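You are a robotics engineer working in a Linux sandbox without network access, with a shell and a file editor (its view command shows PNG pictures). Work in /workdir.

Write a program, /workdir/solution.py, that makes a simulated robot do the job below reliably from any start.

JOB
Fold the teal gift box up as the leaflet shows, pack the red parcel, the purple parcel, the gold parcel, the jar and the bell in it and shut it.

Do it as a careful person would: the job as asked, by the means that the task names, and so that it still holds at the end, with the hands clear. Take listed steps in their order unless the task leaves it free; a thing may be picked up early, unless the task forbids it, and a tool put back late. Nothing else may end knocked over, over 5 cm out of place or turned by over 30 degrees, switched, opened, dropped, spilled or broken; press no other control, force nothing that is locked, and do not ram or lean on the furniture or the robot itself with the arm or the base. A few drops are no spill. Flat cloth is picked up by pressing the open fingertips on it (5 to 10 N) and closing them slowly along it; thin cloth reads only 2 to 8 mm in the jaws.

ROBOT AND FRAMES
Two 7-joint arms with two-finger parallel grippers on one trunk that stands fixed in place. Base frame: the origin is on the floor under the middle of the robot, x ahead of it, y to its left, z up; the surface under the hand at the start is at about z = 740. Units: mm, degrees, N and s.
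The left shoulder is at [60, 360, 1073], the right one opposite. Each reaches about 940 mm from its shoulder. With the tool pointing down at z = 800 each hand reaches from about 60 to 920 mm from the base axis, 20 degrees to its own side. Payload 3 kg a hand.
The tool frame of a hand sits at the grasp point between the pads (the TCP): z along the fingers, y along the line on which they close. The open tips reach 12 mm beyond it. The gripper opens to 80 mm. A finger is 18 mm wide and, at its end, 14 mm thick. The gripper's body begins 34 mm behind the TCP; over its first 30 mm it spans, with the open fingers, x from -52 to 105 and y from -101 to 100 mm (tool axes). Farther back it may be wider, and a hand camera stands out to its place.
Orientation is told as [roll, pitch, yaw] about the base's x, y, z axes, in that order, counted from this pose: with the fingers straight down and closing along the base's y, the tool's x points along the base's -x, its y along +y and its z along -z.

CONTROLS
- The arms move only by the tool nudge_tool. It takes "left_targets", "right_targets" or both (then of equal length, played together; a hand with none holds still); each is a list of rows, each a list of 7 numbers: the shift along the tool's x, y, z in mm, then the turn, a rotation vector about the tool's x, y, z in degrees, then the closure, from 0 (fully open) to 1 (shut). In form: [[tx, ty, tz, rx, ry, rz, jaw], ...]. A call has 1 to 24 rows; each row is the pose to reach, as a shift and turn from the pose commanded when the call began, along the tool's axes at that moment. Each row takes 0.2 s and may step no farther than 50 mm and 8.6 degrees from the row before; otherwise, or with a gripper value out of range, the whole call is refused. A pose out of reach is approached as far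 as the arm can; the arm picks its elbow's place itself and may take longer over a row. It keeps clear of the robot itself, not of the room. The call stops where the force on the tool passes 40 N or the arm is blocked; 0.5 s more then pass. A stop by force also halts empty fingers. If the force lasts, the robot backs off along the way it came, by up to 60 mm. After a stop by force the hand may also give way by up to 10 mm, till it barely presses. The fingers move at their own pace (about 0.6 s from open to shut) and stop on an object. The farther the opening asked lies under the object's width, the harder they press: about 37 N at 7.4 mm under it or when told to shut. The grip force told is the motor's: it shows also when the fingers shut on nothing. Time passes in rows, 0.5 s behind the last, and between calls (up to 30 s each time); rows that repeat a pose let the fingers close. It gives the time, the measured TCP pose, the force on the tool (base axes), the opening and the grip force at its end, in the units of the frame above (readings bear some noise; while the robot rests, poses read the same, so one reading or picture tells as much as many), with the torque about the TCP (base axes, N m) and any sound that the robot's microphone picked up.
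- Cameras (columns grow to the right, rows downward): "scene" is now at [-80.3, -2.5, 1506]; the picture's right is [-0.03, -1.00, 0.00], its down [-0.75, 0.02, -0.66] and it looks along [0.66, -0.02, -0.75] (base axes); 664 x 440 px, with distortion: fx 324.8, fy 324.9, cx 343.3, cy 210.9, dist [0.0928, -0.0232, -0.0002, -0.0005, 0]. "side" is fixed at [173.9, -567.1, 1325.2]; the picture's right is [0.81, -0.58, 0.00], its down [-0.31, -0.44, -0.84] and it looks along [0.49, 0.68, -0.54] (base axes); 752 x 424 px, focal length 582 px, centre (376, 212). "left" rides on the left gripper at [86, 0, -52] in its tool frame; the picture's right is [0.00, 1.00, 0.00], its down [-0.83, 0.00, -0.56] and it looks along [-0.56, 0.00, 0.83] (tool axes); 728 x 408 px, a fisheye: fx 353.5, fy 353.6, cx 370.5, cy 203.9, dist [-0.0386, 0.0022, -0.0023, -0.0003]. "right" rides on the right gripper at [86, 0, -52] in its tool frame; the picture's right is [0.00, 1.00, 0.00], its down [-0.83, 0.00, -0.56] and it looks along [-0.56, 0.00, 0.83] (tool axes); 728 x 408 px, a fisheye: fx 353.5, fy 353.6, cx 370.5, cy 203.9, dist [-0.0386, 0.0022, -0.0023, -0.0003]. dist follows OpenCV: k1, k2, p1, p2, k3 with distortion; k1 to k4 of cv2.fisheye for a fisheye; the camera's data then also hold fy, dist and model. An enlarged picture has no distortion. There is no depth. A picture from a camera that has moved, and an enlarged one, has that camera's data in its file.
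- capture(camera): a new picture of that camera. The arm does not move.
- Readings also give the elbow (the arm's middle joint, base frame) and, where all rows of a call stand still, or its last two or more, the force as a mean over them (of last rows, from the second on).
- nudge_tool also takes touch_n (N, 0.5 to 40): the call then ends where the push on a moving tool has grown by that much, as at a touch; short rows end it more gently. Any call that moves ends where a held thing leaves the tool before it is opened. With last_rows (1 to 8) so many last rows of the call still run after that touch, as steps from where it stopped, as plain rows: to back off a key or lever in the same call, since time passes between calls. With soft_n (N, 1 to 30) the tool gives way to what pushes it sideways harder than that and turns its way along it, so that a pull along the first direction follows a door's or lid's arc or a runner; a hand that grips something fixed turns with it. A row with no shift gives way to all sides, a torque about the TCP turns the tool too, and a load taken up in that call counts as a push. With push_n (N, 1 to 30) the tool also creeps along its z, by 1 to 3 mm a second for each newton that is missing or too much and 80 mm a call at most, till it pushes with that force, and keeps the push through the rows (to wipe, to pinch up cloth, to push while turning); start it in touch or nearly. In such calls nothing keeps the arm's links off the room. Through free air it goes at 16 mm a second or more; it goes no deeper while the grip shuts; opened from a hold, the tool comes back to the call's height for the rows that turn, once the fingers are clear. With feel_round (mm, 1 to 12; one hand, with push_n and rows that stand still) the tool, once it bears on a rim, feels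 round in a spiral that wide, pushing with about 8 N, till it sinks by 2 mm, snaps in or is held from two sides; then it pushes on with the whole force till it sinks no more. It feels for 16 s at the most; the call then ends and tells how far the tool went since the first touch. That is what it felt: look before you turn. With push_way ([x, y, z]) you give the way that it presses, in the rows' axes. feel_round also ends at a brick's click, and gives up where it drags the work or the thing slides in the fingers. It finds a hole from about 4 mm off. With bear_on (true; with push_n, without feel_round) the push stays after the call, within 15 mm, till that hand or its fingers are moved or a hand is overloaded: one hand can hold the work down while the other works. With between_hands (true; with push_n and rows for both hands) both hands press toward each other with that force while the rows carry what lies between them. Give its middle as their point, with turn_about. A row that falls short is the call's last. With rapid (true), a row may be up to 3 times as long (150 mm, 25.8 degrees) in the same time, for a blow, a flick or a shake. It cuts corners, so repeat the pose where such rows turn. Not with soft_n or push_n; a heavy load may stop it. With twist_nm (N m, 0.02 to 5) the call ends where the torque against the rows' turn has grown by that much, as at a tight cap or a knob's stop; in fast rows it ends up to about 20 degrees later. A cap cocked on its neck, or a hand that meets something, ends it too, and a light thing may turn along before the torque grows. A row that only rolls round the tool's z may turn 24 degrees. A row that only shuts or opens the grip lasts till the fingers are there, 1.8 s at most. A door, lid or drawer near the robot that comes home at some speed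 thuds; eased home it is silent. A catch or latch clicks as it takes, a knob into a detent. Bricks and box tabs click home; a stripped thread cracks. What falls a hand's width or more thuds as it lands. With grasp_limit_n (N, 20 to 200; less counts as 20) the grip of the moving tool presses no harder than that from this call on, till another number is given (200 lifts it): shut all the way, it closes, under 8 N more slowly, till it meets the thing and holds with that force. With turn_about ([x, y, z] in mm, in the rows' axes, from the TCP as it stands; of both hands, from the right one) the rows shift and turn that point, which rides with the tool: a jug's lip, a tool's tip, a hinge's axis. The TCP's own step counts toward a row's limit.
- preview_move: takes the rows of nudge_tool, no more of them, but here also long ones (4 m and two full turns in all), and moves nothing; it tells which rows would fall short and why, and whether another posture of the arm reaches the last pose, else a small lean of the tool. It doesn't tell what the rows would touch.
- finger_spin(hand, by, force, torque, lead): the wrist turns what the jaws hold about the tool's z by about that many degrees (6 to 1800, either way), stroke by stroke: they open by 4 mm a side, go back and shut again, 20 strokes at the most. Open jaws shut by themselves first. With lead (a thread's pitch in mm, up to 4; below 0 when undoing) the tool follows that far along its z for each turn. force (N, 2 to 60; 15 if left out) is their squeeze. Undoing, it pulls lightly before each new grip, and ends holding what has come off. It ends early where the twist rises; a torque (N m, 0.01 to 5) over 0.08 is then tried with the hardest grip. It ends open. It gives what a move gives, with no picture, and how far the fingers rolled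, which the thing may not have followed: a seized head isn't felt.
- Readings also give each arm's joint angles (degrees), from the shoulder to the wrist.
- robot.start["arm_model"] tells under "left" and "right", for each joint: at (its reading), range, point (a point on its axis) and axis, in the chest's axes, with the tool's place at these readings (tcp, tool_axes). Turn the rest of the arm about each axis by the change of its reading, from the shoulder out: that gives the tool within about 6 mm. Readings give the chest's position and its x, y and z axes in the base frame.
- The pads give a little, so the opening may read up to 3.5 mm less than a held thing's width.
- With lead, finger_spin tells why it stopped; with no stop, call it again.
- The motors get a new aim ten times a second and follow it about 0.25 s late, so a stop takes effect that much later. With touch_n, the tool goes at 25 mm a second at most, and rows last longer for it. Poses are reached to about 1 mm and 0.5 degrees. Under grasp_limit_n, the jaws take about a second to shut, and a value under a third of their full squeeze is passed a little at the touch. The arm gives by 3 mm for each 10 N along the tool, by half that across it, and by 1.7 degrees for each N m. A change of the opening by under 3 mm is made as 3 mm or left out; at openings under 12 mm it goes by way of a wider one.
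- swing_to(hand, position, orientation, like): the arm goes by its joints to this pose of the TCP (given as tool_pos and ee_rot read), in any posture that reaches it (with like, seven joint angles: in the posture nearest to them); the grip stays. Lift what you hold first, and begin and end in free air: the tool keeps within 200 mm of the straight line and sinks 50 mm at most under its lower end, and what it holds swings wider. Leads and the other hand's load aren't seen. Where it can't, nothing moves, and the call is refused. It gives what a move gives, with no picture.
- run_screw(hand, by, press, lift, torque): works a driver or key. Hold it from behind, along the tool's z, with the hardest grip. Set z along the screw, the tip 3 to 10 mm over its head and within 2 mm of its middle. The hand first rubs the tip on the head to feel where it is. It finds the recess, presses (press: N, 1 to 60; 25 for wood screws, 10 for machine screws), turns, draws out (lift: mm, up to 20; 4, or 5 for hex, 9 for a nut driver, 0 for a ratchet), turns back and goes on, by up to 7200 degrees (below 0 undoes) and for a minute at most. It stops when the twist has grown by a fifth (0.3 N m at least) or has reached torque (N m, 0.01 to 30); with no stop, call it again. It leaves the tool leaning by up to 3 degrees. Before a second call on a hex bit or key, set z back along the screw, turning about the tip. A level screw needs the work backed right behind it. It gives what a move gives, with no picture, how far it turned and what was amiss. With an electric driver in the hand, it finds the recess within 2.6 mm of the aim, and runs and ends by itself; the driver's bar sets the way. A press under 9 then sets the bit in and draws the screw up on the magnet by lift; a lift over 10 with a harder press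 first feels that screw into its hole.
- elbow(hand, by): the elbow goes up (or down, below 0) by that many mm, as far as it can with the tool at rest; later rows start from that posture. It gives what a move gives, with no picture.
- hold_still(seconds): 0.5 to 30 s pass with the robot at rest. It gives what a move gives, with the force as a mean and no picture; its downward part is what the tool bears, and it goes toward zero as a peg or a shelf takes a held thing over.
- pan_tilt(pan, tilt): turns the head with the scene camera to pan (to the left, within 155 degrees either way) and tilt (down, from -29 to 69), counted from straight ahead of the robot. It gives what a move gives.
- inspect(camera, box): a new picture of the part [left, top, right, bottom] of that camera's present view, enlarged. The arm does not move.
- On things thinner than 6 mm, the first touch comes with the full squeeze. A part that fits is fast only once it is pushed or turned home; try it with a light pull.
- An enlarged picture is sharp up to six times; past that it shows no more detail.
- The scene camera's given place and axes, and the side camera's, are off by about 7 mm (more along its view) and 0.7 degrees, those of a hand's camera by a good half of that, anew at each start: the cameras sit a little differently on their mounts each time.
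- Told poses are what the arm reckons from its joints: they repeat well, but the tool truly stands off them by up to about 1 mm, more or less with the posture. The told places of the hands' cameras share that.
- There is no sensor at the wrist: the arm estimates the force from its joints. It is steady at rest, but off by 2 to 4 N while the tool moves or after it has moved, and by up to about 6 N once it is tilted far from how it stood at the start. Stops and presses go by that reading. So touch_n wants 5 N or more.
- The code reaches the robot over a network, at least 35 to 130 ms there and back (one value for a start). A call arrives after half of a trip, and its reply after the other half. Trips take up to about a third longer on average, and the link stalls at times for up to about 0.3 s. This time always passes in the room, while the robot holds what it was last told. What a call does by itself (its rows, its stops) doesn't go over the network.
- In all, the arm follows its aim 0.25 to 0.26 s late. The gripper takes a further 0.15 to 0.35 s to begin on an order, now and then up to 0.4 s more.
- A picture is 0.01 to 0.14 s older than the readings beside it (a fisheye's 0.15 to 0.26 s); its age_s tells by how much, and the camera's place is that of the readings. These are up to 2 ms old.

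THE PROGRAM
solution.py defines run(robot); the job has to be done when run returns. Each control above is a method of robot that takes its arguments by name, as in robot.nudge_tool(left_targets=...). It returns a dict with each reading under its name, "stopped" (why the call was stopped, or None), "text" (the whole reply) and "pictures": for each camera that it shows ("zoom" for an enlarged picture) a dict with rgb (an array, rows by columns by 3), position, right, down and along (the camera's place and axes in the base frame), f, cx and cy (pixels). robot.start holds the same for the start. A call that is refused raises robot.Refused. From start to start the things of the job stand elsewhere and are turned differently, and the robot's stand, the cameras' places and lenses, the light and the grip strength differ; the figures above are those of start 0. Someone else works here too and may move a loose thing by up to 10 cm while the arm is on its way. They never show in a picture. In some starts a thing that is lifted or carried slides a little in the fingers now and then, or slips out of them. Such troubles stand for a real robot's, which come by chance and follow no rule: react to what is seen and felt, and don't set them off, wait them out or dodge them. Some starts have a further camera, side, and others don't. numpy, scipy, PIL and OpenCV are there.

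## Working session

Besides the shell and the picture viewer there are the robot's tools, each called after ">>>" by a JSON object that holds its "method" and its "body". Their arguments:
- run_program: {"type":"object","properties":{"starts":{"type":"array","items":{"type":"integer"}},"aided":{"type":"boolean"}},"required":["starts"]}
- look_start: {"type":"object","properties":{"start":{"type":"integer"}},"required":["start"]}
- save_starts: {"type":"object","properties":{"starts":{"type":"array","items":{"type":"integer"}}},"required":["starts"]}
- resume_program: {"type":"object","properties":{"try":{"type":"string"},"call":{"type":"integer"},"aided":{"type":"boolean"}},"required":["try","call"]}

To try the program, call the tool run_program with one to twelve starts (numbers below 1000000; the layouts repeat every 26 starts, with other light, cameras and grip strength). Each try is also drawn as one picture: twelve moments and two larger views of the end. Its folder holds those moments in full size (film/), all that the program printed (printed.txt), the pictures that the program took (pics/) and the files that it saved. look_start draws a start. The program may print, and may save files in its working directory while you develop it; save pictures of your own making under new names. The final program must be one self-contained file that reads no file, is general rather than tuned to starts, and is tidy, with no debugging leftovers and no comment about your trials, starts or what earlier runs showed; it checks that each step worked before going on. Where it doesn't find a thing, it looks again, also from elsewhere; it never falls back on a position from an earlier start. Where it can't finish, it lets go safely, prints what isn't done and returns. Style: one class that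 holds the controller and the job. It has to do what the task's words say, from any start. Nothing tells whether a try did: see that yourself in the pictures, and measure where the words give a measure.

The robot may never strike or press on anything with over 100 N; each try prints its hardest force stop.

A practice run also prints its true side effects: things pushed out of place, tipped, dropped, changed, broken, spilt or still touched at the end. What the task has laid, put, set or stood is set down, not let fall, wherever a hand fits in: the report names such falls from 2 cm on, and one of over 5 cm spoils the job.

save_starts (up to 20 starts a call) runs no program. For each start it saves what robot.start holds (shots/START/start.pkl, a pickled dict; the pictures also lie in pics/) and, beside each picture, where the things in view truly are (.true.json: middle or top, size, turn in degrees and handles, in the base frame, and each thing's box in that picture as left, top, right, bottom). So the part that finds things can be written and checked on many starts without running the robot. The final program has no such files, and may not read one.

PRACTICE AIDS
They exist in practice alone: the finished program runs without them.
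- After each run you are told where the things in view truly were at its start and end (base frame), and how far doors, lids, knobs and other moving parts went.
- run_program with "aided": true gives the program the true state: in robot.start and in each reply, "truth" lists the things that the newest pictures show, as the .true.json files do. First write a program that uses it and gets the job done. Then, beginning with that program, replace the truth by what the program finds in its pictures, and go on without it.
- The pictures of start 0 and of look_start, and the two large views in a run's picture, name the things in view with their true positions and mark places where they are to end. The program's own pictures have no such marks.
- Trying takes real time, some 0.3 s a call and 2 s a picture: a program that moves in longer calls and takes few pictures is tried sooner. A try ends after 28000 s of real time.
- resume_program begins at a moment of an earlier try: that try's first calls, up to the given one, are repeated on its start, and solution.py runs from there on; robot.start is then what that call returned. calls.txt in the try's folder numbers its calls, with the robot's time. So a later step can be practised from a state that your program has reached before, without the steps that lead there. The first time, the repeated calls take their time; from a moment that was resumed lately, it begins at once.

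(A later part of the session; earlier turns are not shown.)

```bash
cd /workdir; cat src/g_sides.py src/h_front.py src/i_lid.py
```

```text
    # ------------------------------------------------------------------ the sides

    def rock(self, hand, side):
        """Give a flat side its first bend: squeeze it from edge to base and tip the hand."""
        def pose(height, span, tip, opening=None):
            return self.at(vec(side * (SIDE_U - 10), 0, height), turn(V, -side * tip) @ tool(90 * hand),
                           opening or span, -side * U, span / 2 + PAD)

        def tip_height(reach):
            position, axes, _ = self.measured(hand)
            return position[2] + TIP * axes[2, 2] + reach * abs(axes[2, 1]) - TABLE

        self.go(hand, *[pose(height, 51, -2) for height in (30, 12, 7, 5, 3.5, 2, 0, -2)])
        touch = tip_height(51 / 2 + PAD)
        check(1 < touch < 6.5, 'the fingers do not rest on the blank')
        pressed = touch - 22 / np.clip(self.reading(hand, 'wrist_force')[2] / (touch + 2), 1.8, 3)
        self.go(hand, *[pose(touch + 0.3, span, -2, order)
                        for span, order in ((51, 51), (47.5, 44), (44, 44))])
        self.go(hand, pose(pressed, 44, -2), pose(pressed, 44, -2, 40.8), step=4)
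        order = 40.8
        while self.squeeze(hand) < 12 and order > 35:
            order -= 3.2
            self.go(hand, pose(pressed, 44, -2, order))
        check(self.squeeze(hand) > 7, "the side's edge is not between the fingers")
        self.floor[hand] = tip_height(-self.opening(hand) / 2)
        self.go(hand, pose(pressed, self.opening(hand) + 1, 31, order), swing=2.5)
        span = self.opening(hand)
        self.wait(2)
        self.go(hand, pose(touch, span, 31, order), pose(touch + 2, span + 4, 31, 54),
                pose(touch + 2, 54, 31), pose(touch + 8, 54, 0))
        self.shift_box(-8 * side)

    def prise(self, hand, side):
        """Pinch a slightly bent side by its edge and turn it up."""
        ahead = max(self.angle[f'{HAND[side]} side'] - 17, 0)

        def pose(out, height, tip, span, opening, share=1.0, reach=0.5):
            bend = turn(V, -side * ahead * share)
            return self.at(side * SIDE_U * U + bend @ vec(side * out, 0, height),
                           bend @ turn(V, -side * tip) @ tool(90 * hand), opening, side * U, span * reach)

        low = self.floor[hand] + 2.2
        self.go(hand, pose(58, low + 30, -10, 54, 54), pose(58, low + 10, -10, 54, 54),
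                pose(56, low + 5, -10, 44, 28), *[pose(out, low + up, -10, 28, 28) for out, up in (
                    (54, 2), (51, 0.5), (47, 0), (43, 0), (40, 0))])
        self.go(hand, *[pose(40, low, -10, span, 0) for span in (26, 23, 22, 20)])
        self.go(hand, *[pose(out, low + up, tip, span, 0, 1 - up / 30) for out, up, tip, span in (
            (40, 4, -10, 16), (40, 9, -10, 13), (40, 15, -10, 10), (38, 21, -8, 8), (36, 26, -4, 6),
            (33, 30, 0, 6))], holding=True)
        check(self.opening(hand) > 1, 'the side has slipped out')
        tip = np.clip((self.opening(hand) - 2.6) * 11, 0, 40)
        self.go(hand, pose(18, 41, tip, 5, 0, 0), step=4, swing=4, holding=True)
        self.wait(1)
        self.go(hand, pose(16, 42, tip, 0, 64, 0), pose(20, 44, tip / 2, 0, 64, 0),
                pose(22, 46, 0, 0, 64, 0))
        self.shift_box(18 * side)
        self.angle[f'{HAND[side]} side'] = 58

    def shift_box(self, along):
        self.place = self.place + along * vec(cos(self.place[2]), sin(self.place[2]), 0)

    def lift_side(self, hand, side):
        """Bend a side up far enough to be held."""
        name = f'{HAND[side]} side'
        for _ in range(7):
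            self.hover(lambda: {hand: self.at(vec(side * 135, 0, 105), tool(90 * hand), 54)},
                       {name: (0, 72)}, SWIVEL)
            if self.angle[name] > 38:
                return
            self.attempt(self.rock if self.angle[name] < 9 else self.prise, hand, side)
        check(False, f'the {name} does not come up')

    def drag(self, hand, side, path):
        """Hold the blank by a raised side and take it along a path of places."""
        def pose(out, height, opening):
            return self.at(vec(side * (SIDE_U + out), 0, height), tool(90 * hand), opening)

        middle = SIDE_HEIGHT * cos(self.angle[f'{HAND[side]} side']) / 2 - 4
        self.go(hand, pose(middle, 60, 64), pose(middle, 36, 64), pose(middle, 14, 64))
        self.go(hand, *[pose(middle * share, height, 0) for share, height in (
            (0.8, 14), (0.6, 14), (0.4, 17), (0.2, 21), (0, 25), (0, 28))])
        check(1.2 < self.opening(hand) < 7, 'the side is not in the grip')
        waypoints = []
        for self.place in path:
            waypoints.append(pose(0, 31, 0))
        self.go(hand, *waypoints, pose(0, 27, 0), pose(0, 25, 0), step=25, holding=True)
        self.go(hand, pose(0, 25, 40), pose(0, 25, 40), pose(0, 100, 40))
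        self.shift_box(-5 * side)
        self.angle[f'{HAND[side]} side'] = 59

    def zone_margin(self, zone, places):
        """How far points given in the box frame keep from other things, at each place."""
        return np.array([self.clearance(zone @ turn(Z, yaw).T + vec(x, y, TABLE)).min()
                         for x, y, yaw in places])

    def best_place(self, zone, xs, ideal):
        """The place for the box where a zone is free and the right hand reaches the box well."""
        places = np.array([(x, y, -90) for x in xs for y in range(0, 440, 8)], float)
        reach = np.linalg.norm(places[:, :2] - SHOULDER[1], axis=1)
        cost = (10 * np.maximum(12 - self.zone_margin(zone, places), 0)
                + 3 * np.maximum(reach - 790, 0) + 0.3 * np.linalg.norm(places[:, :2] - ideal, axis=1))
        return places[cost.argmin()]

    def path_to(self, goal, hand, side):
        """Places from the box's own to a goal, bowed so as to keep clear of other things."""
        count = int(max(abs(goal[2] - self.place[2]) / 6, np.linalg.norm(goal - self.place) / 20)) + 2
        share = np.linspace(0, 1, count + 1)[1:, None]
        zone = self.rim[1][self.rim[3]]

        def cost(path):
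            held = path[:, :2] + side * SIDE_U * np.c_[cos(path[:, 2]), sin(path[:, 2])]
            cramp = np.maximum(330 - np.linalg.norm(held - SHOULDER[hand], axis=1), 0)
            brush = np.maximum(20 - self.zone_margin(zone, path), 0)
            overhang = np.maximum(self.edge + 50 - path[:, 0], 0)
            return (5 * brush + cramp + overhang).sum() + 0.1 * abs(np.diff(path, axis=0)).sum()

        return min((self.place + (goal - self.place) * share + sin(180 * share) * (dx, dy, 0)
                    for dx in range(-120, 61, 30) for dy in range(-60, 91, 30)), key=cost)

    def bring_side(self, hand, side, goal):
        """Lift a side and take the blank by it to its working place."""
        self.lift_side(hand, side)
        self.drag(hand, side, self.path_to(goal, hand, side))
        self.park(hand)
        self.look({f'{HAND[side]} side': (40, 72)})
        check(np.linalg.norm((self.place - goal) * (1, 1, 4)) < 25, 'the blank is not in its place')

    def hold_down(self, hand, u, v, opening=50, depth=7):
        """Press the blank on the table with both fingertips."""
        self.go(hand, *[self.at(vec(u, v, height), tool(90 + 90 * hand, -10), opening, hand * U, 8)
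                        for height in (100, 25, 9, 5, 3, 3 - depth / 2, 3 - depth)])
        sunk = self.measured(hand)[0][2] - self.aim[hand][0][2]
        check(3 < sunk < 14, 'the hand does not rest on the base')

    def push_side(self, side, top, dwell):
        """Push a raised side over with the back of the shut fingers, so that it stays upright."""
        def pose(angle, out=0):
            bite = 2 + max(angle - 135, 0) / 10 - out
            length = SIDE_HEIGHT - 9 * (angle >= 90)
            across = length * cos(angle) + 1.5 * sin(angle) - bite * sin(max(angle, 90))
            height = 1.5 + length * sin(angle) - 1.5 * cos(angle) + bite * cos(max(angle, 90))
            return self.at(vec(side * (SIDE_U + across), -20, height - 9 * (angle < 90)), tool(90),
                           0, -side * U, 13 if angle < 90 else 10)

        start = self.angle[f'{HAND[side]} side']
        self.go(side, raised(pose(start, 16), 70), pose(start, 16), pose(start, 5),
                *[pose(angle) for angle in np.linspace(start, min(top, 136), int(min(top, 136) - start) // 8 + 2)])
        if top > 141:
            self.go(side, *[pose(angle) for angle in np.linspace(141, top, 4)])
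        self.wait(dwell)
        self.go(side, *[pose(angle) for angle in (140, 120, 102) if angle < top], pose(92, 3),
                pose(90, 14), raised(pose(90, 14), 70))
        self.angle[f'{HAND[side]} side'] = 90

    def fold_ear(self, side, end, top=160):
        """Sweep an ear round with one finger and squeeze it against the side with the other."""
        def pose(angle, opening, out=0, wall=87):
            outward = vec(side * sin(wall), 0, -cos(wall))
            along = end * V * cos(angle) - outward * sin(angle)
            normal = outward * cos(angle) + end * V * sin(angle)
            length = 43 if angle < 90 else 34 + max(angle - 120, 0) / 8
            u, v, _ = (vec(side * (SIDE_U + 32 * cos(wall) + 10 * (angle < 90)), end * (EAR_V + 9), 0)
                       + length * along + (1.5 + out) * normal)
            return self.at(vec(u, v, 24), tool(90), opening, -side * U, opening / 2)

        self.go(side, raised(pose(-60, 56, 9), 70), pose(-60, 56, 9),
                *[pose(angle, 56) for angle in (-48, -36, -24, -12, 0, 12, 25, 40, 55, 70, 85, 100, 115)])
        self.go(side, pose(125, 42, wall=88), pose(135, 42, wall=88), pose(145, 28, wall=89),
                pose(top - 5, 28, wall=90), pose(top, 3.2 - 38 * sin(top) / cos(top), wall=90))
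        self.wait(1.5)
        self.go(side, pose(145, 40, wall=88), pose(130, 56), pose(115, 56), pose(100, 56, 2),
                pose(91, 56, 8), raised(pose(91, 56, 8), 60))
        self.angle[f'{HAND[side]} {END[end]} ear'] = 89

    def fold_side(self, side):
        """Stand one side up and turn its ears in, while the other hand holds the blank down."""
        wall = f'{HAND[side]} side'
        ears = {end: f'{HAND[side]} {END[end]} ear' for end in (-side, side)}

        def above():
            return {side: self.at(vec(side * 175, 10, 120), tool(90), 0),
                    -side: self.at(vec(-side * 75, 10, 110), tool(90 - 90 * side, -10), 50)}

        creases = {wall: (40, 100), **dict.fromkeys(ears.values(), (-60, 110))}
        self.hover(above, creases if self.angle[wall] > 70 else {wall: (40, 100)}, SWIVEL)
        self.hold_down(-side, -side * 55, 10)
        if self.angle[wall] < 75:
            self.push_side(side, 158, 8)
        for end, ear in ears.items():
            if self.angle[ear] < 83:
                self.fold_ear(side, end)
        self.angle[wall] = 84
        self.push_side(side, 108, 0.5)
        self.rise(-side, 110)
        self.hover(above, creases, SWIVEL)
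        check(self.angle[wall] > 82 and all(self.angle[ear] > 82 for ear in ears.values()),
              f'the {wall} or one of its ears has sprung back')

    # ------------------------------------------------------------------ the front wall

    def raise_front(self):
        """Hook a pad's upper ledge under the strip that overhangs the table and swing it up."""
        axes = turn(U, 22) @ tool(180, -14)

        def ledge(v, height, up=18):
            return self.at(vec(30, v, height), axes, 80, -V, 40, up)

        def pose(angle, out=0):
            length, up = (87, 18) if angle < 68 else (70, 0)
            return ledge(FRONT_V - length * cos(angle) - (1.5 + out) * sin(angle),
                         1.5 + length * sin(angle) - (1.5 + out) * cos(angle), up)

        self.go(1, ledge(-186, 110), ledge(-186, 20), ledge(-186, -4), ledge(-174, -4), ledge(-162, -4))
        self.go(1, *[pose(angle) for angle in (3, 8, 15, 23, 31, 39, 48, 57, 66, 75, 84, 92, 96, 96)])
        self.go(1, pose(84), pose(70), pose(58), pose(48), pose(45, 8), raised(pose(45, 8), 10),
                ledge(-170, 90), ledge(-185, 125))
        self.angle['front wall'] = 44

    def roll_front(self):
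        """Push the front wall up against the ears and the rest of the strip over them."""
        def way(angle):
            return vec(0, -cos(angle), sin(angle))

        def pose(wall, curl, length, tip, back, out=0):
            top = min(90, max(curl / 2, curl - 12))
            point = (vec(30, FRONT_V, 1.5) + 45 * way(wall) + 7 * way(wall + top)
                     + length * way(wall + curl) + (1.5 + out) * way(wall + curl - 90))
            return self.at(point, turn(U, tip) @ tool(180, -14), 37, V, 37 / 2 + back)

        start = self.angle['front wall'] + 1
        self.go(1, raised(pose(start, 0, 34, 5, 10, 28), 55), pose(start, 0, 34, 5, 10, 28),
                pose(start, 0, 34, 5, 10, 5),
                *[pose(wall, 8, 34, 5, 10) for wall in np.linspace(start + 10, 90, 5)])
        for stretch in (((22, 34, 5, 10), (34, 34, 5, 10), (46, 35, 5, 10), (58, 36, 8, 10), (70, 36, 12, 10)),
                        ((80, 27, 16, 0), (90, 27, 16, 0)), ((100, 27, 16, 0), (112, 28, 12, 0)),
                        ((124, 31, 6, 0), (135, 36, 0, 0))):
            self.go(1, *[pose(90, *part, -3) for part in stretch])
            check(self.reading(1, 'wrist_force')[2] < 32, 'the strip is jammed on an ear')
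        check(self.reading(1, 'wrist_force')[2] < 14, 'the strip has not gone over the ears')
        self.angle.update({'front wall': 89, 'wall top': 90, 'inner wall': 50})

    def lock_front(self):
        """Squeeze the inner wall against the front wall and press its tabs into their slots."""
        def pose(span, height, opening, tip=0):
            return self.at(vec(30, FRONT_V - 1.5 + span / 2, height), turn(U, tip) @ tool(180), opening)

        self.go(1, pose(37, 21, 37), pose(33, 17, 30), pose(30, 14, 30), pose(27, 13, 23),
                pose(24, 12, 23), pose(23, 12, 23))
        self.go(1, pose(20, 12, 0), pose(17, 12, 0), pose(15, 12, 0), pose(13, 12, 0))
        heard = self.state['text']
        for tip in (12, -12) * 4:
            if self.opening(1) < 11:
                break
            self.go(1, pose(self.opening(1), 14, 0, tip), swing=6)
            heard += self.state['text']
        check(self.opening(1) < 11, 'the inner wall does not come upright')
        self.go(1, pose(10, 12, 6.5), pose(10, 12, 6.5), swing=6)
        for height in (2, -1):
            if heard.count('click') < 2:
                self.go(1, pose(10, height, 6.5), step=2)
                heard += self.state['text']
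        self.go(1, pose(10, 11, 6.5), pose(10, 12, 30), pose(10, 12, 30), pose(10, 90, 30))
        self.angle.update({'front wall': 89.5, 'wall top': 86, 'inner wall': 93})
        check('click' in heard, 'the tabs have not clicked')

    def fold_front(self):
        """Roll the front strip over the ears, while the left hand holds the back of the base."""
        def above():
            return {1: self.at(vec(90, -150, 130), tool(180, -14), 80),
                    -1: self.at(vec(-80, 60, 110), tool(0, -10), 80)}

        self.hover(above, {'front wall': (0, 92)}, SWIVEL)
        self.hold_down(-1, -55, 82, 80, 8)
        if self.angle['front wall'] < 30:
            self.raise_front()
        self.roll_front()
        self.rise(-1, 100)
        self.go(-1, self.at(vec(-220, 60, 130), tool(0), 80))
        self.lock_front()

    # ------------------------------------------------------------------ the lid

    @staticmethod
    def lid_frame(wall, slope=None):
        """The lid's hinge, the way along the lid and its inner normal, for a back wall's angle."""
        slope = wall if slope is None else slope
        along = vec(0, cos(slope), sin(slope))
        return (vec(0, BACK_V, 1.5) + (LID_V - BACK_V) * vec(0, cos(wall), sin(wall)), along,
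                np.cross(U, along))

    def pinch(self, crease, flat, normal, aside, lean, angle, opening, out):
        """The hand astride a panel that is folded by an angle, leant along the panel's crease."""
        way = flat * cos(angle) + normal * sin(angle)
        z, x = -way * cos(lean) - aside * sin(lean), way * sin(lean) - aside * cos(lean)
        return self.at(crease + out * way, np.c_[x, np.cross(z, x), z], opening)

    def at_flap(self, wall, angle, opening, out=19):
        hinge, along, normal = self.lid_frame(wall)
        return self.pinch(hinge + (FLAP_V - LID_V) * along - 80 * U, along, normal, -U, 55,
                          angle, opening, out)

    def at_wing(self, side, wall, angle, opening, out=17):
        hinge, along, normal = self.lid_frame(wall)
        return self.pinch(hinge + 81 * along + side * WING_U * U, side * U, normal, along, 24,
                          angle, opening, out)

    def at_front(self, height, opening):
        return self.at(vec(60, FRONT_V + 3.4, height), tool(180, -8), opening)

    def tipped(self, waypoint, angle):
        """A waypoint carried along as the tray is tipped toward the robot and lifted a little."""
        pivot, box, _ = self.at(vec(0, FRONT_V - 1.5, 0), np.eye(3), 0, up=TIP)
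        tip = box @ turn(U, angle) @ box.T
        return (pivot + tip @ (waypoint[0] - pivot) + 1.5 * min(angle, 14) * Z, tip @ waypoint[1],
                waypoint[2])

    def take_tray(self, goal):
        """Hold the tray by its front wall and slide it to a place."""
        self.hover(lambda: {1: self.at_front(110, 30)})
        self.go(1, self.at_front(50, 30), self.at_front(14, 30), *[self.at_front(12, 0)] * 3)
        check(7 < self.opening(1) < 12, 'the front wall is not in the grip')
        self.place = goal
        self.go(1, self.at_front(13, 0), self.at_front(12, 0), step=20, swing=4, holding=True)

    def leave_tray(self):
        self.go(1, self.at_front(11, 40), self.at_front(11, 40), self.at_front(85, 40))

    def raise_back(self):
        """Tip the tray so that the flap can be pinched, and lift the lid by it as the tray sinks."""
        tips = np.linspace(0, 42, 11)
        self.go(-1, self.at(vec(-250, 150, 240), tool(150), 80))
        self.set_elbow(-1)
        try:
            self.go(1, *[self.tipped(self.at_front(12, 0), tip) for tip in tips[1:]], holding=True)
            wall = self.angle['back wall']
            self.go(-1, *[self.tipped(self.at_flap(wall, 0, opening, out), 42) for opening, out in (
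                (80, 75), (80, 19), (0, 19), (0, 19), (0, 19))])
            check(1.2 < self.opening(-1) < 6, 'the flap is not in the grip')
        except RuntimeError:
            self.go(-1, self.tipped(self.at_flap(0, 0, 80, 90), 42))
            self.go(1, *[self.tipped(self.at_front(12, 0), tip) for tip in tips[-2::-1]])
            raise
        self.move({1: [self.tipped(self.at_front(12 - (tip == 0), 0), tip) for tip in tips[-2::-1]],
                   -1: [self.tipped(self.at_flap(55 - tip * 1.3, 0, 0), tip) for tip in tips[-2::-1]]})
        self.sweep(-1, lambda wall: self.at_flap(wall, 0, 0), 55, 94, 3)
        self.sweep(-1, lambda wall: self.at_flap(wall, 0, 0), 94, 59)

    def sweep(self, hand, pose, start, end, dwell=0):
        """Carry a pinched panel through an arc, and let the crease set there."""
        angles = np.linspace(start, end, int(abs(end - start) / 7.3) + 2)
        self.go(hand, *[pose(angle) for angle in angles[1:]], holding=True)
        check(self.opening(hand) > 1, 'the card has slipped out')
        if dwell:
            self.wait(dwell)

    def fold_wing(self, side, rest):
        """Pinch a wing, fold it over and bring it back to where it stays."""
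        def pose(angle, opening=0, out=17):
            return self.at_wing(side, 49, angle, opening, out)

        self.go(side, raised(pose(0, 70, 90), 40), pose(0, 70, 55), pose(0, 70), *[pose(0)] * 3)
        check(1.2 < self.opening(side) < 6, 'the wing is not in the grip')
        self.sweep(side, pose, 0, 94, 3)
        self.sweep(side, pose, 94, rest)

    def fold_lid(self, goal):
        """Bend the back wall up and fold the flap and both wings; one hand always holds the lid."""
        self.take_tray(goal)
        self.raise_back()
        self.sweep(-1, lambda angle: self.at_flap(59, angle, 0), 0, 108, 3)
        self.sweep(-1, lambda angle: self.at_flap(59, angle, 0), 108, 62)
        self.sweep(-1, lambda wall: self.at_flap(wall, 62, 0), 59, 49)
        self.leave_tray()
        self.go(1, self.at(vec(220, 0, 170), tool(150, -20), 70))
        self.set_elbow(1)
        self.fold_wing(1, 53)
        self.go(-1, self.at_flap(49, 62, 30), self.at_flap(49, 62, 30), self.at_flap(49, 62, 30, 60),
                self.at(vec(-230, 150, 250), tool(60), 70))
        self.set_elbow(-1)
        self.fold_wing(-1, 78)
        self.go(-1, *[self.at_wing(-1, 49, 78, 50, out) for out in (17, 17, 60)],
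                self.at(vec(-250, 100, 270), tool(20), 70))
        self.go(1, *[self.at_wing(1, 45, 53, opening, out)
                     for opening, out in ((0, 17), (30, 17), (30, 17), (30, 70))])
        self.angle.update({'back wall': 40, 'flap': 60, 'left wing': 52, 'right wing': 52})
        self.hover(lambda: {1: self.at(vec(150, -40, 170), tool(140), 60)},
                   {'back wall': (20, 60), **dict.fromkeys(('flap', 'left wing', 'right wing'), (0, 80))})
        check(min(self.angle[name] for name in ('flap', 'left wing', 'right wing')) > 35,
              'the flap or a wing has not stayed folded')
```

```bash
cd /workdir; cat src/j_pack.py src/k_shut.py src/z_run.py; cat dev.py; cat q f m; cat solution.py
```

```text
    # ------------------------------------------------------------------ packing

    def search_presents(self, names):
        """Note where these presents show in the overview."""
        region = (GRID[..., 0] > self.edge) & (GRID[..., 1] > self.table_end + 10)
        region &= self.clearance(GRID, but=PRESENTS) > 10
        for name in names:
            place = self.search_present(name, self.overview, region)
            if place is not None:
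                self.note_present(name, place)
        self.region = region

    def see_present(self, hand, name):
        """Find a present with a hand's camera, first near its noted place; tells if it is seen."""
        view = self.take(HAND[hand])
        place = self.search_present(name, view, self.region & (np.linalg.norm(
            GRID[..., :2] - self.things[name][0][:2], axis=-1) < 170))
        if place is not None:
            self.note_present(name, place)
        return place is not None

    def hover_present(self, hand, name):
        """Bring a hand over a present and measure it from there; search anew if it is gone."""
        for height in (150, 150, 260, 150, 260, 150):
            if name not in self.things:
                self.park(*HAND)
                self.overview = self.take('scene')
                self.search_presents([name])
                continue
            noted = self.things[name][0]
            axes = tool(self.grasp_yaws(hand, name)[0])
            over = self.reachable(hand, vec(*noted[:2], TABLE + height))
            self.rise(hand, 150)
            self.go(hand, *[(over, axes, 80)] * 2)
            if self.see_present(hand, name):
                if np.linalg.norm(self.things[name][0][:2] - noted[:2]) < 30 and height < 200:
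                    return
            elif height > 200:
                del self.things[name]
        check(False, f'the {name} is not found')

    def grasp_yaws(self, hand, name):
        """The yaws at which a hand can take a present, the handiest first."""
        place = self.things[name][0]
        way = place[:2] - SHOULDER[hand]
        handy = np.degrees(np.arctan2(way[1], way[0])) + 10 * hand
        if 'parcel' in name:
            return [handy + (place[2] - handy + 90) % 180 - 90]
        return [handy + hand * offset for offset in (30, 50, 10, 70, -10, 90, -30, -50, -70)]

    @staticmethod
    def hand_points(position, axes, opening):
        fingers = [(x, side * (opening / 2 + out), z) for x in (-9, 0, 9) for side in (-1, 1)
                   for out, z in ((0, TIP), (14.5, TIP), (16, -6), (26, -23))]
        return np.r_[fingers, HAND_BODY] @ axes.T + position

    def plan_grasp(self, hand, name):
        """The grasp that keeps best clear of other things, and its shift from the present's middle.

        At the end of its reach the hand leans outward and takes a parcel by its nearer end.
        """
        place = self.things[name][0]
        width, height, _ = PRESENTS[name][2]

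        def grasp(yaw, shift, slack):
            point = vec(*place[:2], TABLE + height) + shift * vec(cos(yaw), sin(yaw), 0)
            way = np.r_[point[:2] - SHOULDER[hand], 0]
            lean = max(np.linalg.norm(way) - VERTICAL_REACH, 0) / 2.9
            axes = turn(unit(np.cross(way, Z)), min(lean, 26)) @ tool(yaw)
            waypoint = point - TIP * axes[:, 2], axes, width + slack
            room = self.clearance(self.hand_points(*waypoint), but=[name]).min()
            return min(room, 8) + slack / 5 - abs(shift) / 8 - lean / 2, waypoint, shift

        shifts = (0, -15, 15, -32) if 'parcel' in name else (0,)
        return max((grasp(yaw, shift, slack) for yaw in self.grasp_yaws(hand, name)
                    for shift in shifts for slack in (22, 16, 10)), key=lambda plan: plan[0])[1:]

    def holds(self, hand, name):
        return abs(self.opening(hand) - PRESENTS[name][2][0] + 1) < 4 and self.squeeze(hand) > 2.5

    def pick(self, hand, name, grasp):
        """Close gently on a present and lift it over the height of the box's walls."""
        width, _, gentle = PRESENTS[name][2]
        position, axes, _ = grasp
        self.go(hand, raised(grasp, 70), raised(grasp, 28))
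        self.go(hand, grasp, step=5, touch_n=8)
        self.go(hand, *[(position, axes, opening) for opening in (width + 6, width + 6)])
        held = position, axes, gentle
        self.go(hand, held, held, held)
        check(self.holds(hand, name), f'the {name} is not in the grip')
        self.go(hand, raised(held, 6), raised(held, 25), raised(held, CARRY), holding=True)
        check(self.holds(hand, name), f'the {name} has slipped out')

    def fetch(self, hand, name, grasp):
        """Move a present to a free spot where the right hand can take it from straight above."""
        place = self.things[name][0]
        spots = GRID[::2, ::2].reshape(-1, 3)
        reach = np.linalg.norm(spots[:, :2] - SHOULDER[1], axis=1)
        spots = spots[(abs(reach - 560) < 180) & (spots[:, 0] > self.edge + 80) & (
            spots[:, 1] > self.table_end + 80) & (spots[:, 1] < self.place[1] - 200)]
        room = np.minimum(self.clearance(spots, but=[name]), 85)
        spot = spots[(10 * room - np.linalg.norm(spots[:, :2] - place[:2], axis=1)).argmax()]
        shift = np.r_[spot[:2] - place[:2], 0]
        self.pick(hand, name, grasp)
        held = grasp[0] + shift, grasp[1], PRESENTS[name][2][2]
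        self.go(hand, raised(held, CARRY), raised(held, 12), raised(held, 4), held, step=25, holding=True)
        loose = (*held[:2], grasp[2])
        self.go(hand, loose, loose, loose, raised(loose, 90))
        self.note_present(name, place + shift)

    def put(self, name, shift):
        """Set the held present down in the box; a parcel first pushes its neighbours along."""
        _, _, (width, height, gentle), (down, push, u, v) = PRESENTS[name]
        axes = tool(90 if 'parcel' in name else 180)

        def pose(u, up, opening=gentle, v=v + shift):
            return self.at(vec(u, v, height + 3 + up), axes, opening)

        while np.linalg.norm(pose(down, 0)[0][:2] - SHOULDER[1]) > VERTICAL_REACH + 5 and down < 0:
            down = push = u = down + 4
        if name == 'purple parcel':
            down = max(down, self.packed['red parcel'] + 68)
        self.go(1, pose(down, CARRY - 3, v=-10), holding=True)
        self.go(1, pose(down, 40), pose(down, 33), holding=True)
        self.go(1, pose(down, 3), step=5, touch_n=8, holding=True)
        self.go(1, pose(push, 3), step=6, holding=True)
        self.go(1, pose(u, 3), pose(u, 0), pose(u, -0.5), step=12, holding=True)
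        check(self.holds(1, name), f'the {name} has slipped out')
        free = u - 1.5 * np.sign(u) * (abs(u) > 50)
        self.go(1, *[pose(free, up, width + 5) for up in (0, 0, 0, 20, 70)])
        self.packed[name] = u
        del self.things[name]

    def note_box(self):
        """Note the open box among the things that a hand has to keep clear of."""
        for name, v, half in (('tray', 15, (126, 95, 50)), ('lid', 175, (142, 75, 190))):
            middle = self.at(vec(0, v, 0), DOWN, 0)[0]
            self.things[name] = vec(*middle[:2], self.place[2]), vec(*half), 0

    def pack(self, name):
        """Take one present from the table to its place in the box."""
        for _ in range(3):
            near = name in self.things and np.linalg.norm(self.things[name][0][:2] - SHOULDER[1]) < 310
            hand = -1 if near else 1
            if near:
                self.park(1)
            self.hover_present(hand, name)
            grasp, shift = self.plan_grasp(hand, name)
            if not near and grasp[1][2, 2] < -cos(2) and abs(shift) < 20:
                break
            self.fetch(hand, name, grasp)
            if near:
                self.park(-1)
        else:
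            check(False, f'the {name} stays out of reach')
        self.pick(1, name, grasp)
        _, height, gentle = PRESENTS[name][2]
        v = (self.aim[1][0][:2] - self.place[:2]) @ vec(-sin(self.place[2]), cos(self.place[2]))
        u = (self.aim[1][0][:2] - self.place[:2]) @ vec(cos(self.place[2]), sin(self.place[2]))
        beside = self.at(vec(max(u, 255), v, height + CARRY), DOWN, gentle)[0], *self.aim[1][1:]
        self.go(1, *[beside][:int(v > 0)], *[self.at(
            vec(215, -10, height + CARRY), tool(90 if 'parcel' in name else 180), gentle)] * 2, holding=True)
        self.look()
        self.note_box()
        self.put(name, shift)
        self.go(1, self.at(vec(230, -10, 130), tool(120), 60))

    # ------------------------------------------------------------------ shutting

    def at_corner(self, side, slope, wing, out=0, lift=0):
        """A wing's free edge on the outer pad, with the other fingertip on the lid."""
        pitch = min(25, 170 - slope)
        hinge, along, normal = self.lid_frame(90, slope)
        deep = WING_WIDTH * sin(wing) - 1.5 * cos(wing)
        ledge = 9 * cos(pitch) + 9 * sin(pitch) - 3
        roll = np.degrees(np.arctan2(ledge, 80) + np.arcsin((deep + 1.5) / np.hypot(ledge, 80)))
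        edge = WING_U + WING_WIDTH * cos(wing) + 1.5 * sin(wing) + out
        return self.at(hinge + 98 * along + side * edge * U + (deep - lift) * normal,
                       turn(along, -side * roll) @ turn(U, slope - 180 + pitch) @ tool(90),
                       80, side * U, 40, 9)

    def tip_lid(self):
        """Push the lid over with the left hand; the right is a stop in front of the tray."""
        def stop(out, height=30):
            return self.at(vec(-20, FRONT_V - 1.5 - out, height), turn(U, 22) @ tool(90), 80, V, 8.5)

        def push(slope, out=0):
            hinge, along, normal = self.lid_frame(min(slope, 90), slope)
            return self.at(hinge + 127 * along - 30 * U - (1.5 + out + max(12 * sin(55 - slope), 0)) * normal,
                           turn(U, -35) @ tool(0, -15), 80, V, 40)

        self.hover(lambda: {1: self.at(vec(150, -130, 140), tool(130), 80),
                            -1: self.at(vec(-190, 150, 280), tool(0, -15), 80)},
                   {'back wall': (20, 95), 'lid': (-5, 45)})
        start = self.angle['back wall'] + self.angle['lid']
        self.go(1, stop(25, 100), stop(15), stop(1))
        self.go(-1, raised(push(start, 20), 90), push(start, 20), push(start, 5),
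                *[push(slope) for slope in np.linspace(start, 130, int((130 - start) / 6) + 2)])
        self.go(1, stop(12), stop(35, 45), self.at(vec(230, -110, 100), tool(100), 80),
                *[self.at(vec(240, 40, 160), tool(90), 80)] * 2)
        held = push(129, 12), raised(push(129, 15), 40)
        self.angle.update({'back wall': 90, 'lid': 40})
        self.look({'lid': (30, 50)})
        self.go(1, *[self.at_corner(1, 129, 52, out, lift) for out, lift in CORNER_APPROACH])
        self.go(-1, *held, self.at(vec(-200, 70, 220), tool(60), 80))
        self.set_elbow(-1)
        self.go(-1, *[self.at_corner(-1, 129, 52, out, lift) for out, lift in CORNER_APPROACH])

    def enter_wings(self):
        """Press both wings in and lower the lid till they stand between the sides."""
        def both(*poses):
            self.move({side: [self.at_corner(side, *pose) for pose in poses] for side in HAND})

        both((129, 52, 0), (129, 58, -1), (129, 66, -1.5), (129, 74, -2), (129, 82, -2), (130, 89, -2))
        both(*[(slope, 89, -2) for slope in range(133, 149, 3)], (148, 89, 4), (148, 89, 13),
             (150, 89, 24), (154, 89, 24), (157, 89, 24))
        self.go(1, self.at_corner(1, 156, 89, 24, 10), *[self.at_corner(1, 156, 89, 50, 60)] * 2)
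        self.angle.update({'lid': 66, 'left wing': 87, 'right wing': 87})

    def tuck_flap(self):
        """Bend the flap in behind the front wall and press the lid home."""
        def stop(out, height=42):
            return self.at(vec(15, BACK_V + 1.5 + out, height), turn(U, -37) @ tool(-90), 80, -V, 8.5)

        def tuck(slope, flap, bite=0, lift=0, roll=11):
            hinge, along, _ = self.lid_frame(90, slope)
            point = hinge + (FLAP_V - LID_V) * along + vec(
                25, 26 * cos(flap) + 1.5 * sin(flap) + bite, 26 * sin(flap) - 1.5 * cos(flap) + lift)
            return self.at(point, turn(U, roll) @ tool(180, -6), 50, -V, 25)

        def home(roll, height):
            return self.at(vec(25, FRONT_V, height), turn(U, roll) @ tool(180, -6), 80, -V, 40)

        def pressed(*poses):
            self.move({-1: [stop(-0.6 * pose[2]) for pose in poses], 1: [tuck(*pose) for pose in poses]})

        leave = self.at_corner(-1, 156, 89, 24, 10), self.at_corner(-1, 156, 89, 60, 60)
        self.look({'lid': (55, 75)})
        self.go(1, self.at(vec(150, -40, 180), tool(150), 50))
        self.set_elbow(1)
        self.go(1, *[
            tuck(157, 217, bite, lift, 6) for bite, lift in ((-8, 70), (-8, 25), (-7, 6), (-6, 0))])
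        self.go(-1, *leave, self.at(vec(-190, 130, 140), tool(0, -10), 80))
        self.set_elbow(-1)
        self.go(-1, stop(70, 90), stop(14), stop(1))
        pressed((157, 217, 0, 0, 7), (157, 226, 1, 0, 8), (157, 235, 2, 0, 9), (157, 245, 3, 0, 10),
                (157.5, 255, 4), (158, 262, 5), (159, 268, 5))
        pressed((162, 268, 5), (164, 268, 5), (166, 268, 4.5), (167.5, 268, 4))
        self.move({-1: [stop(-2)] * 3, 1: [(*tuck(167.5, 268, 4)[:2], 80)] * 3})
        self.move({-1: [stop(-1)] * 5, 1: [home(9 - 4 * step, 51 + step) for step in range(5)]})
        self.wait(3)
        self.go(1, home(-7, 60), home(-5, 70), home(0, 110), self.at(vec(170, -110, 130), tool(140), 80))
        self.go(-1, stop(8), stop(30, 120), self.at(vec(-200, 60, 150), tool(-10), 80))
        self.angle.update({'back wall': 88, 'lid': 92, 'flap': 88})

    def shut(self):
        self.tip_lid()
        self.enter_wings()
        self.tuck_flap()
        self.wait(2)
        self.look({'lid': (20, 95), 'flap': (40, 100)})
        check(self.angle['back wall'] + self.angle['lid'] > 174, 'the lid stands open')

    # ------------------------------------------------------------------ the job

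    def prepare(self):
        """Survey the table and choose where to fold."""
        self.insist(4, self.calibrate)
        self.survey()
        self.search_presents(PRESENTS)
        self.bench = self.best_place(FOLD_ZONE, self.edge + np.arange(60, 141, 8),
                                     (max(490, self.edge + 95), 190))

    def fold_sides(self):
        for side in (-1, 1):
            self.insist(3, self.bring_side, side, side, self.bench)
        for side in (1, -1):
            self.insist(3, self.fold_side, side)

    def fold_tray(self):
        self.insist(3, self.fold_front)

    def fold_cover(self):
        self.insist(2, self.fold_lid, self.best_place(
            LID_ZONE, self.edge + np.arange(76, 260, 8), (490, 190)))

    def pack_all(self):
        self.park(-1)
        spot = self.best_place(PACK_ZONE, self.edge + np.arange(92, 260, 8), (490, 150))
        if np.linalg.norm(spot - self.place) > 25:
            self.insist(3, self.take_tray, spot)
            self.leave_tray()
        self.note_box()
        for name in PRESENTS:
            self.insist(6, self.pack, name)

    def shut_box(self):
        self.insist(2, self.shut)

    def run(self):
        stages = [('find the box', self.prepare), ('fold the sides', self.fold_sides),
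                  ('fold the front wall', self.fold_tray), ('fold the lid', self.fold_cover),
                  ('pack the presents', self.pack_all), ('shut the box', self.shut_box)]
        while stages and self.attempt(stages[0][1]):
            stages.pop(0)
        self.attempt(self.park, *HAND)
        print('Not done: ' + ', '.join(name for name, _ in stages) if stages else 'Done.')


def run(robot):
    GiftBoxJob(robot).run()
"""Dev wrapper round final.py: logs (log.txt = steps, full.txt = calls), state pickles for resuming."""
import sys, pickle, inspect, time, traceback, re, os
sys.path.insert(0,'/workdir')
import final
from final import *
np.set_printoptions(precision=0,suppress=True,linewidth=250)
def w(f,*a):
    with open(f,'a') as h: print(*a,file=h)
def log(*a): w('log.txt',*a); w('full.txt',*a)
SKIP={'nudge','move','go','wait','rise','take','views','call','<lambda>','<genexpr>','<listcomp>','attempt','insist','both','pressed','sweep','run','main','resume','start'}
def where():
    f=sys._getframe(2); out=[]
    while f and len(out)<1:
        if f.f_code.co_filename.endswith('final.py') and f.f_code.co_name not in SKIP: out.append(f'{f.f_code.co_name}:{f.f_lineno}')
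        f=f.f_back
    return out[0] if out else '-'
SHORT={'right side':'RS','left side':'LS','right front ear':'RF','right back ear':'RB','left front ear':'LF','left back ear':'LB','front wall':'FW','wall top':'WT','inner wall':'IW','back wall':'BW','lid':'LID','right lid wing':'RW','left lid wing':'LW','lid flap':'FL','right wing':'RW','left wing':'LW','flap':'FL'}
def I(a): return '('+' '.join(f'{x:.0f}' for x in a)+')'
class Proxy:
    def __init__(s,robot,n=0):
        s.r=robot; s.n=n; s.start=robot.start; s.Refused=robot.Refused; s.truth={}; s.t=robot.start.get('time_s',0); s.job=None; s.note(robot.start); s.fresh=[]
    def note(s,r):
        s.fresh=[]
        for t in r.get('truth') or []:
            k=t['name'].replace('teal gift box ',''); s.truth[k]=t; s.fresh.append(k)
        s.t=r.get('time_s',s.t)
    def __getattr__(s,name):
        def call(**k):
            s.n+=1; tag=where()
            try: r=getattr(s.r,name)(**k)
            except s.Refused as e: log(f'#{s.n} {tag} REFUSED {e}'); raise
            s.note(r)
            with open('trace.pkl','ab') as f: pickle.dump((s.n,tag,name,k,{a:b for a,b in r.items() if a not in('pictures',)}),f)
            if 'left_tool_pos' in r and name not in('capture','inspect'):
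                o=f'#{s.n} t{s.t:.0f} {tag}'
                for h in('left','right'):
                    if k.get(h+'_targets') or k.get('hand')==h or name=='hold_still':
                        p=np.array(r[h+'_tool_pos']); j=s.job; q=(p-vec(*j.place[:2],740))@turn(Z,j.place[2])
                        o+=f" {h[0].upper()}{I(q)} F{I(np.array(r[h+'_wrist_force'])@turn(Z,j.place[2]))} w{r[h+'_gripper_width']:.1f} g{r[h+'_grip_force']:.0f} q{I(r[h+'_joint angles'])}"
                m=re.search(r'heard[^\n]*',r['text']); o+=' '+m.group() if m else ''
                o+=' '+s.angles()
                w('full.txt',o)
                m=re.search(r'[^\n.;]*short by[^\n]*',r['text'])
                if r['stopped'] or m: log(f"  #{s.n} {tag} STOP {(r['stopped'] or m.group())[:140]}")
            return r
        return call
    def angles(s): return ' '.join(f"{SHORT[k]}{s.truth[k]['now']:.0f}" for k in s.fresh if k in SHORT and 'now' in s.truth[k])
class Dev(GiftBoxJob):
    def __init__(s,robot,n=0):
        p=Proxy(robot,n); p.job=s; p.start={'arm_model':{'left':0,'right':0},**p.start}; super().__init__(p)
    def err(s):
        b=s.robot.truth.get('teal gift box')
        if not b: return ''
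        d=(s.place[:2]-b['centre'][:2])@turn(Z,s.place[2])[:2,:2]
        return f"err({d[0]:.1f} {d[1]:.1f} {(s.place[2]-b['yaw']+180)%360-180:.1f})"
    def match_box(s,views,creases):
        t=time.process_time(); share=super().match_box(views,creases); s.share=share; s.cpu=time.process_time()-t
        return share
    def look(s,creases=None):
        before=s.place; n=s.robot.n+1
        w('looks.txt',n); pickle.dump((s.place,s.angle,s.mount,creases,dict(s.robot.truth)),open(f'look_{n}.pkl','wb'))
        try: return super().look(creases)
        finally:
            T={SHORT[k]:t['now'] for k,t in s.robot.truth.items() if k in SHORT and 'now' in t}
            log(f"  #{n} look {I(s.place)} d{I((s.place-before)@turn(Z,s.place[2]))} sh{s.share:.2f} {s.err()} "+' '.join(f"{SHORT[k]}{s.angle[k]:.0f}/{T.get(SHORT[k],np.nan):.0f}" for k in creases or {}))
    def note_present(s,name,place):
        super().note_present(name,place); t=s.robot.truth.get(name)
        w('full.txt',f'  {name} {I(place)}',f"err {I(place[:2]-t['centre'][:2])} {(place[2]-t.get('yaw',0)+90)%180-90:.0f}" if t else '')
    def best_place(s,zone,*a):
        p=super().best_place(zone,*a); log(f'  place {I(p)} margin {s.zone_margin(zone,[p])[0]:.0f} edge {s.edge:.0f}'); return p
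    def attempt(s,step,*a):
        d={k:v for k,v in s.__dict__.items() if k not in('robot','overview','region')}; d['state']={k:v for k,v in s.state.items() if k!='pictures'}
        d['overview']=s.overview and {k:(v if k not in('rgb','teal') else None) for k,v in s.overview.items()}; d['region']=None if s.region is None else np.packbits(s.region)
        pickle.dump(d,open(f'state_{s.robot.n}.pkl','wb'))
        args=' '.join(str(x) if np.isscalar(x) else I(x) for x in a); log(f'#{s.robot.n} t{s.robot.t:.0f} {step.__name__} {args}')
        return super().attempt(step,*a)
final.print=lambda *a:(log('!!',*a),print(*a))
def guarded(f):
    try: f()
    except Exception: log(traceback.format_exc()[-900:]); print('EXCEPTION',traceback.format_exc()[-300:])
def start(robot,main=None):
    s=Dev(robot); guarded(lambda:main(s) if main else s.run()); log(f'end #{s.robot.n} t{s.robot.t:.0f}')
def resume(robot,folder,n,main):
    s=Dev(robot,n); d=pickle.load(open(f'/workdir/runs/{folder}/state_{n}.pkl','rb')); s.__dict__.update(d); s.state={**d['state'],**robot.start}
    if s.overview: s.overview['rgb']=np.zeros((440,664,3),np.uint8)
    if s.region is not None: s.region=np.unpackbits(s.region)[:GRID[...,0].size].reshape(GRID.shape[:2])>0
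    guarded(lambda:main(s)); log(f'end #{s.robot.n} t{s.robot.t:.0f}')
#!/bin/bash
# logs of all starts of the last run: ./q [width] [grep pattern]
n=$(ls /workdir/runs | tail -1 | cut -d_ -f1); date +%T
for d in /workdir/runs/${n}_*; do echo "== $(basename $d)"; grep -E "${2:-.}" $d/log.txt 2>/dev/null | sed 's/  */ /g; s/\.0\([],]\)/\1/g' | cut -c1-${1:-220}; tail -3 $d/printed.txt | cut -c1-200; done
#!/bin/bash
# ./f run_start from to [keep joints]: per-call log
d=$(ls -d /workdir/runs/$(printf %03d ${1%_*})_start${1#*_}); awk -v a=$2 -v b=$3 '{n=substr($1,2)+0} /^ *#/ && n>=a && n<=b' $d/full.txt | { if [ -z "$4" ]; then sed 's/ q([^)]*)//g'; else cat; fi; } | sed 's/  */ /g; s/stopped in //; s/; the commanded.*//' | cut -c1-${W:-130}
#!/usr/bin/env python3
# montage of last run's pictures: ./m [run-offset|dir] pattern cols width [indices]
import sys,glob,cv2,numpy as np,os
a=sys.argv[1:]
d=sorted(glob.glob('/workdir/runs/*'))[-int(a[0])] if a[0].isdigit() else a[0]
fs=sorted(glob.glob(d+'/pics/'+a[1]+'.png')) or sorted(glob.glob(d+'/'+a[1]+'.png'))
cols=int(a[2]); w=int(a[3])
if len(a)>4: fs=eval('np.array(fs)['+a[4]+']').tolist()
ims=[]
for f in fs:
    i=cv2.imread(f); h=int(w*0.58); s=min(w/i.shape[1],h/i.shape[0]); i=cv2.resize(i,None,fx=s,fy=s,interpolation=cv2.INTER_AREA)
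    c=np.zeros((h,w,3),np.uint8); c[:i.shape[0],:i.shape[1]]=i[:h,:w]; cv2.putText(c,os.path.basename(f)[:-4],(4,14),0,.5,(0,255,255),1); ims.append(c)
while len(ims)%cols: ims.append(ims[0]*0)
cv2.imwrite('/workdir/view/m.png',np.vstack([np.hstack(ims[i:i+cols]) for i in range(0,len(ims),cols)])); print(d,len(fs))
import sys; sys.path.insert(0,'/workdir')
from dev import *
def run(robot): start(robot)
```

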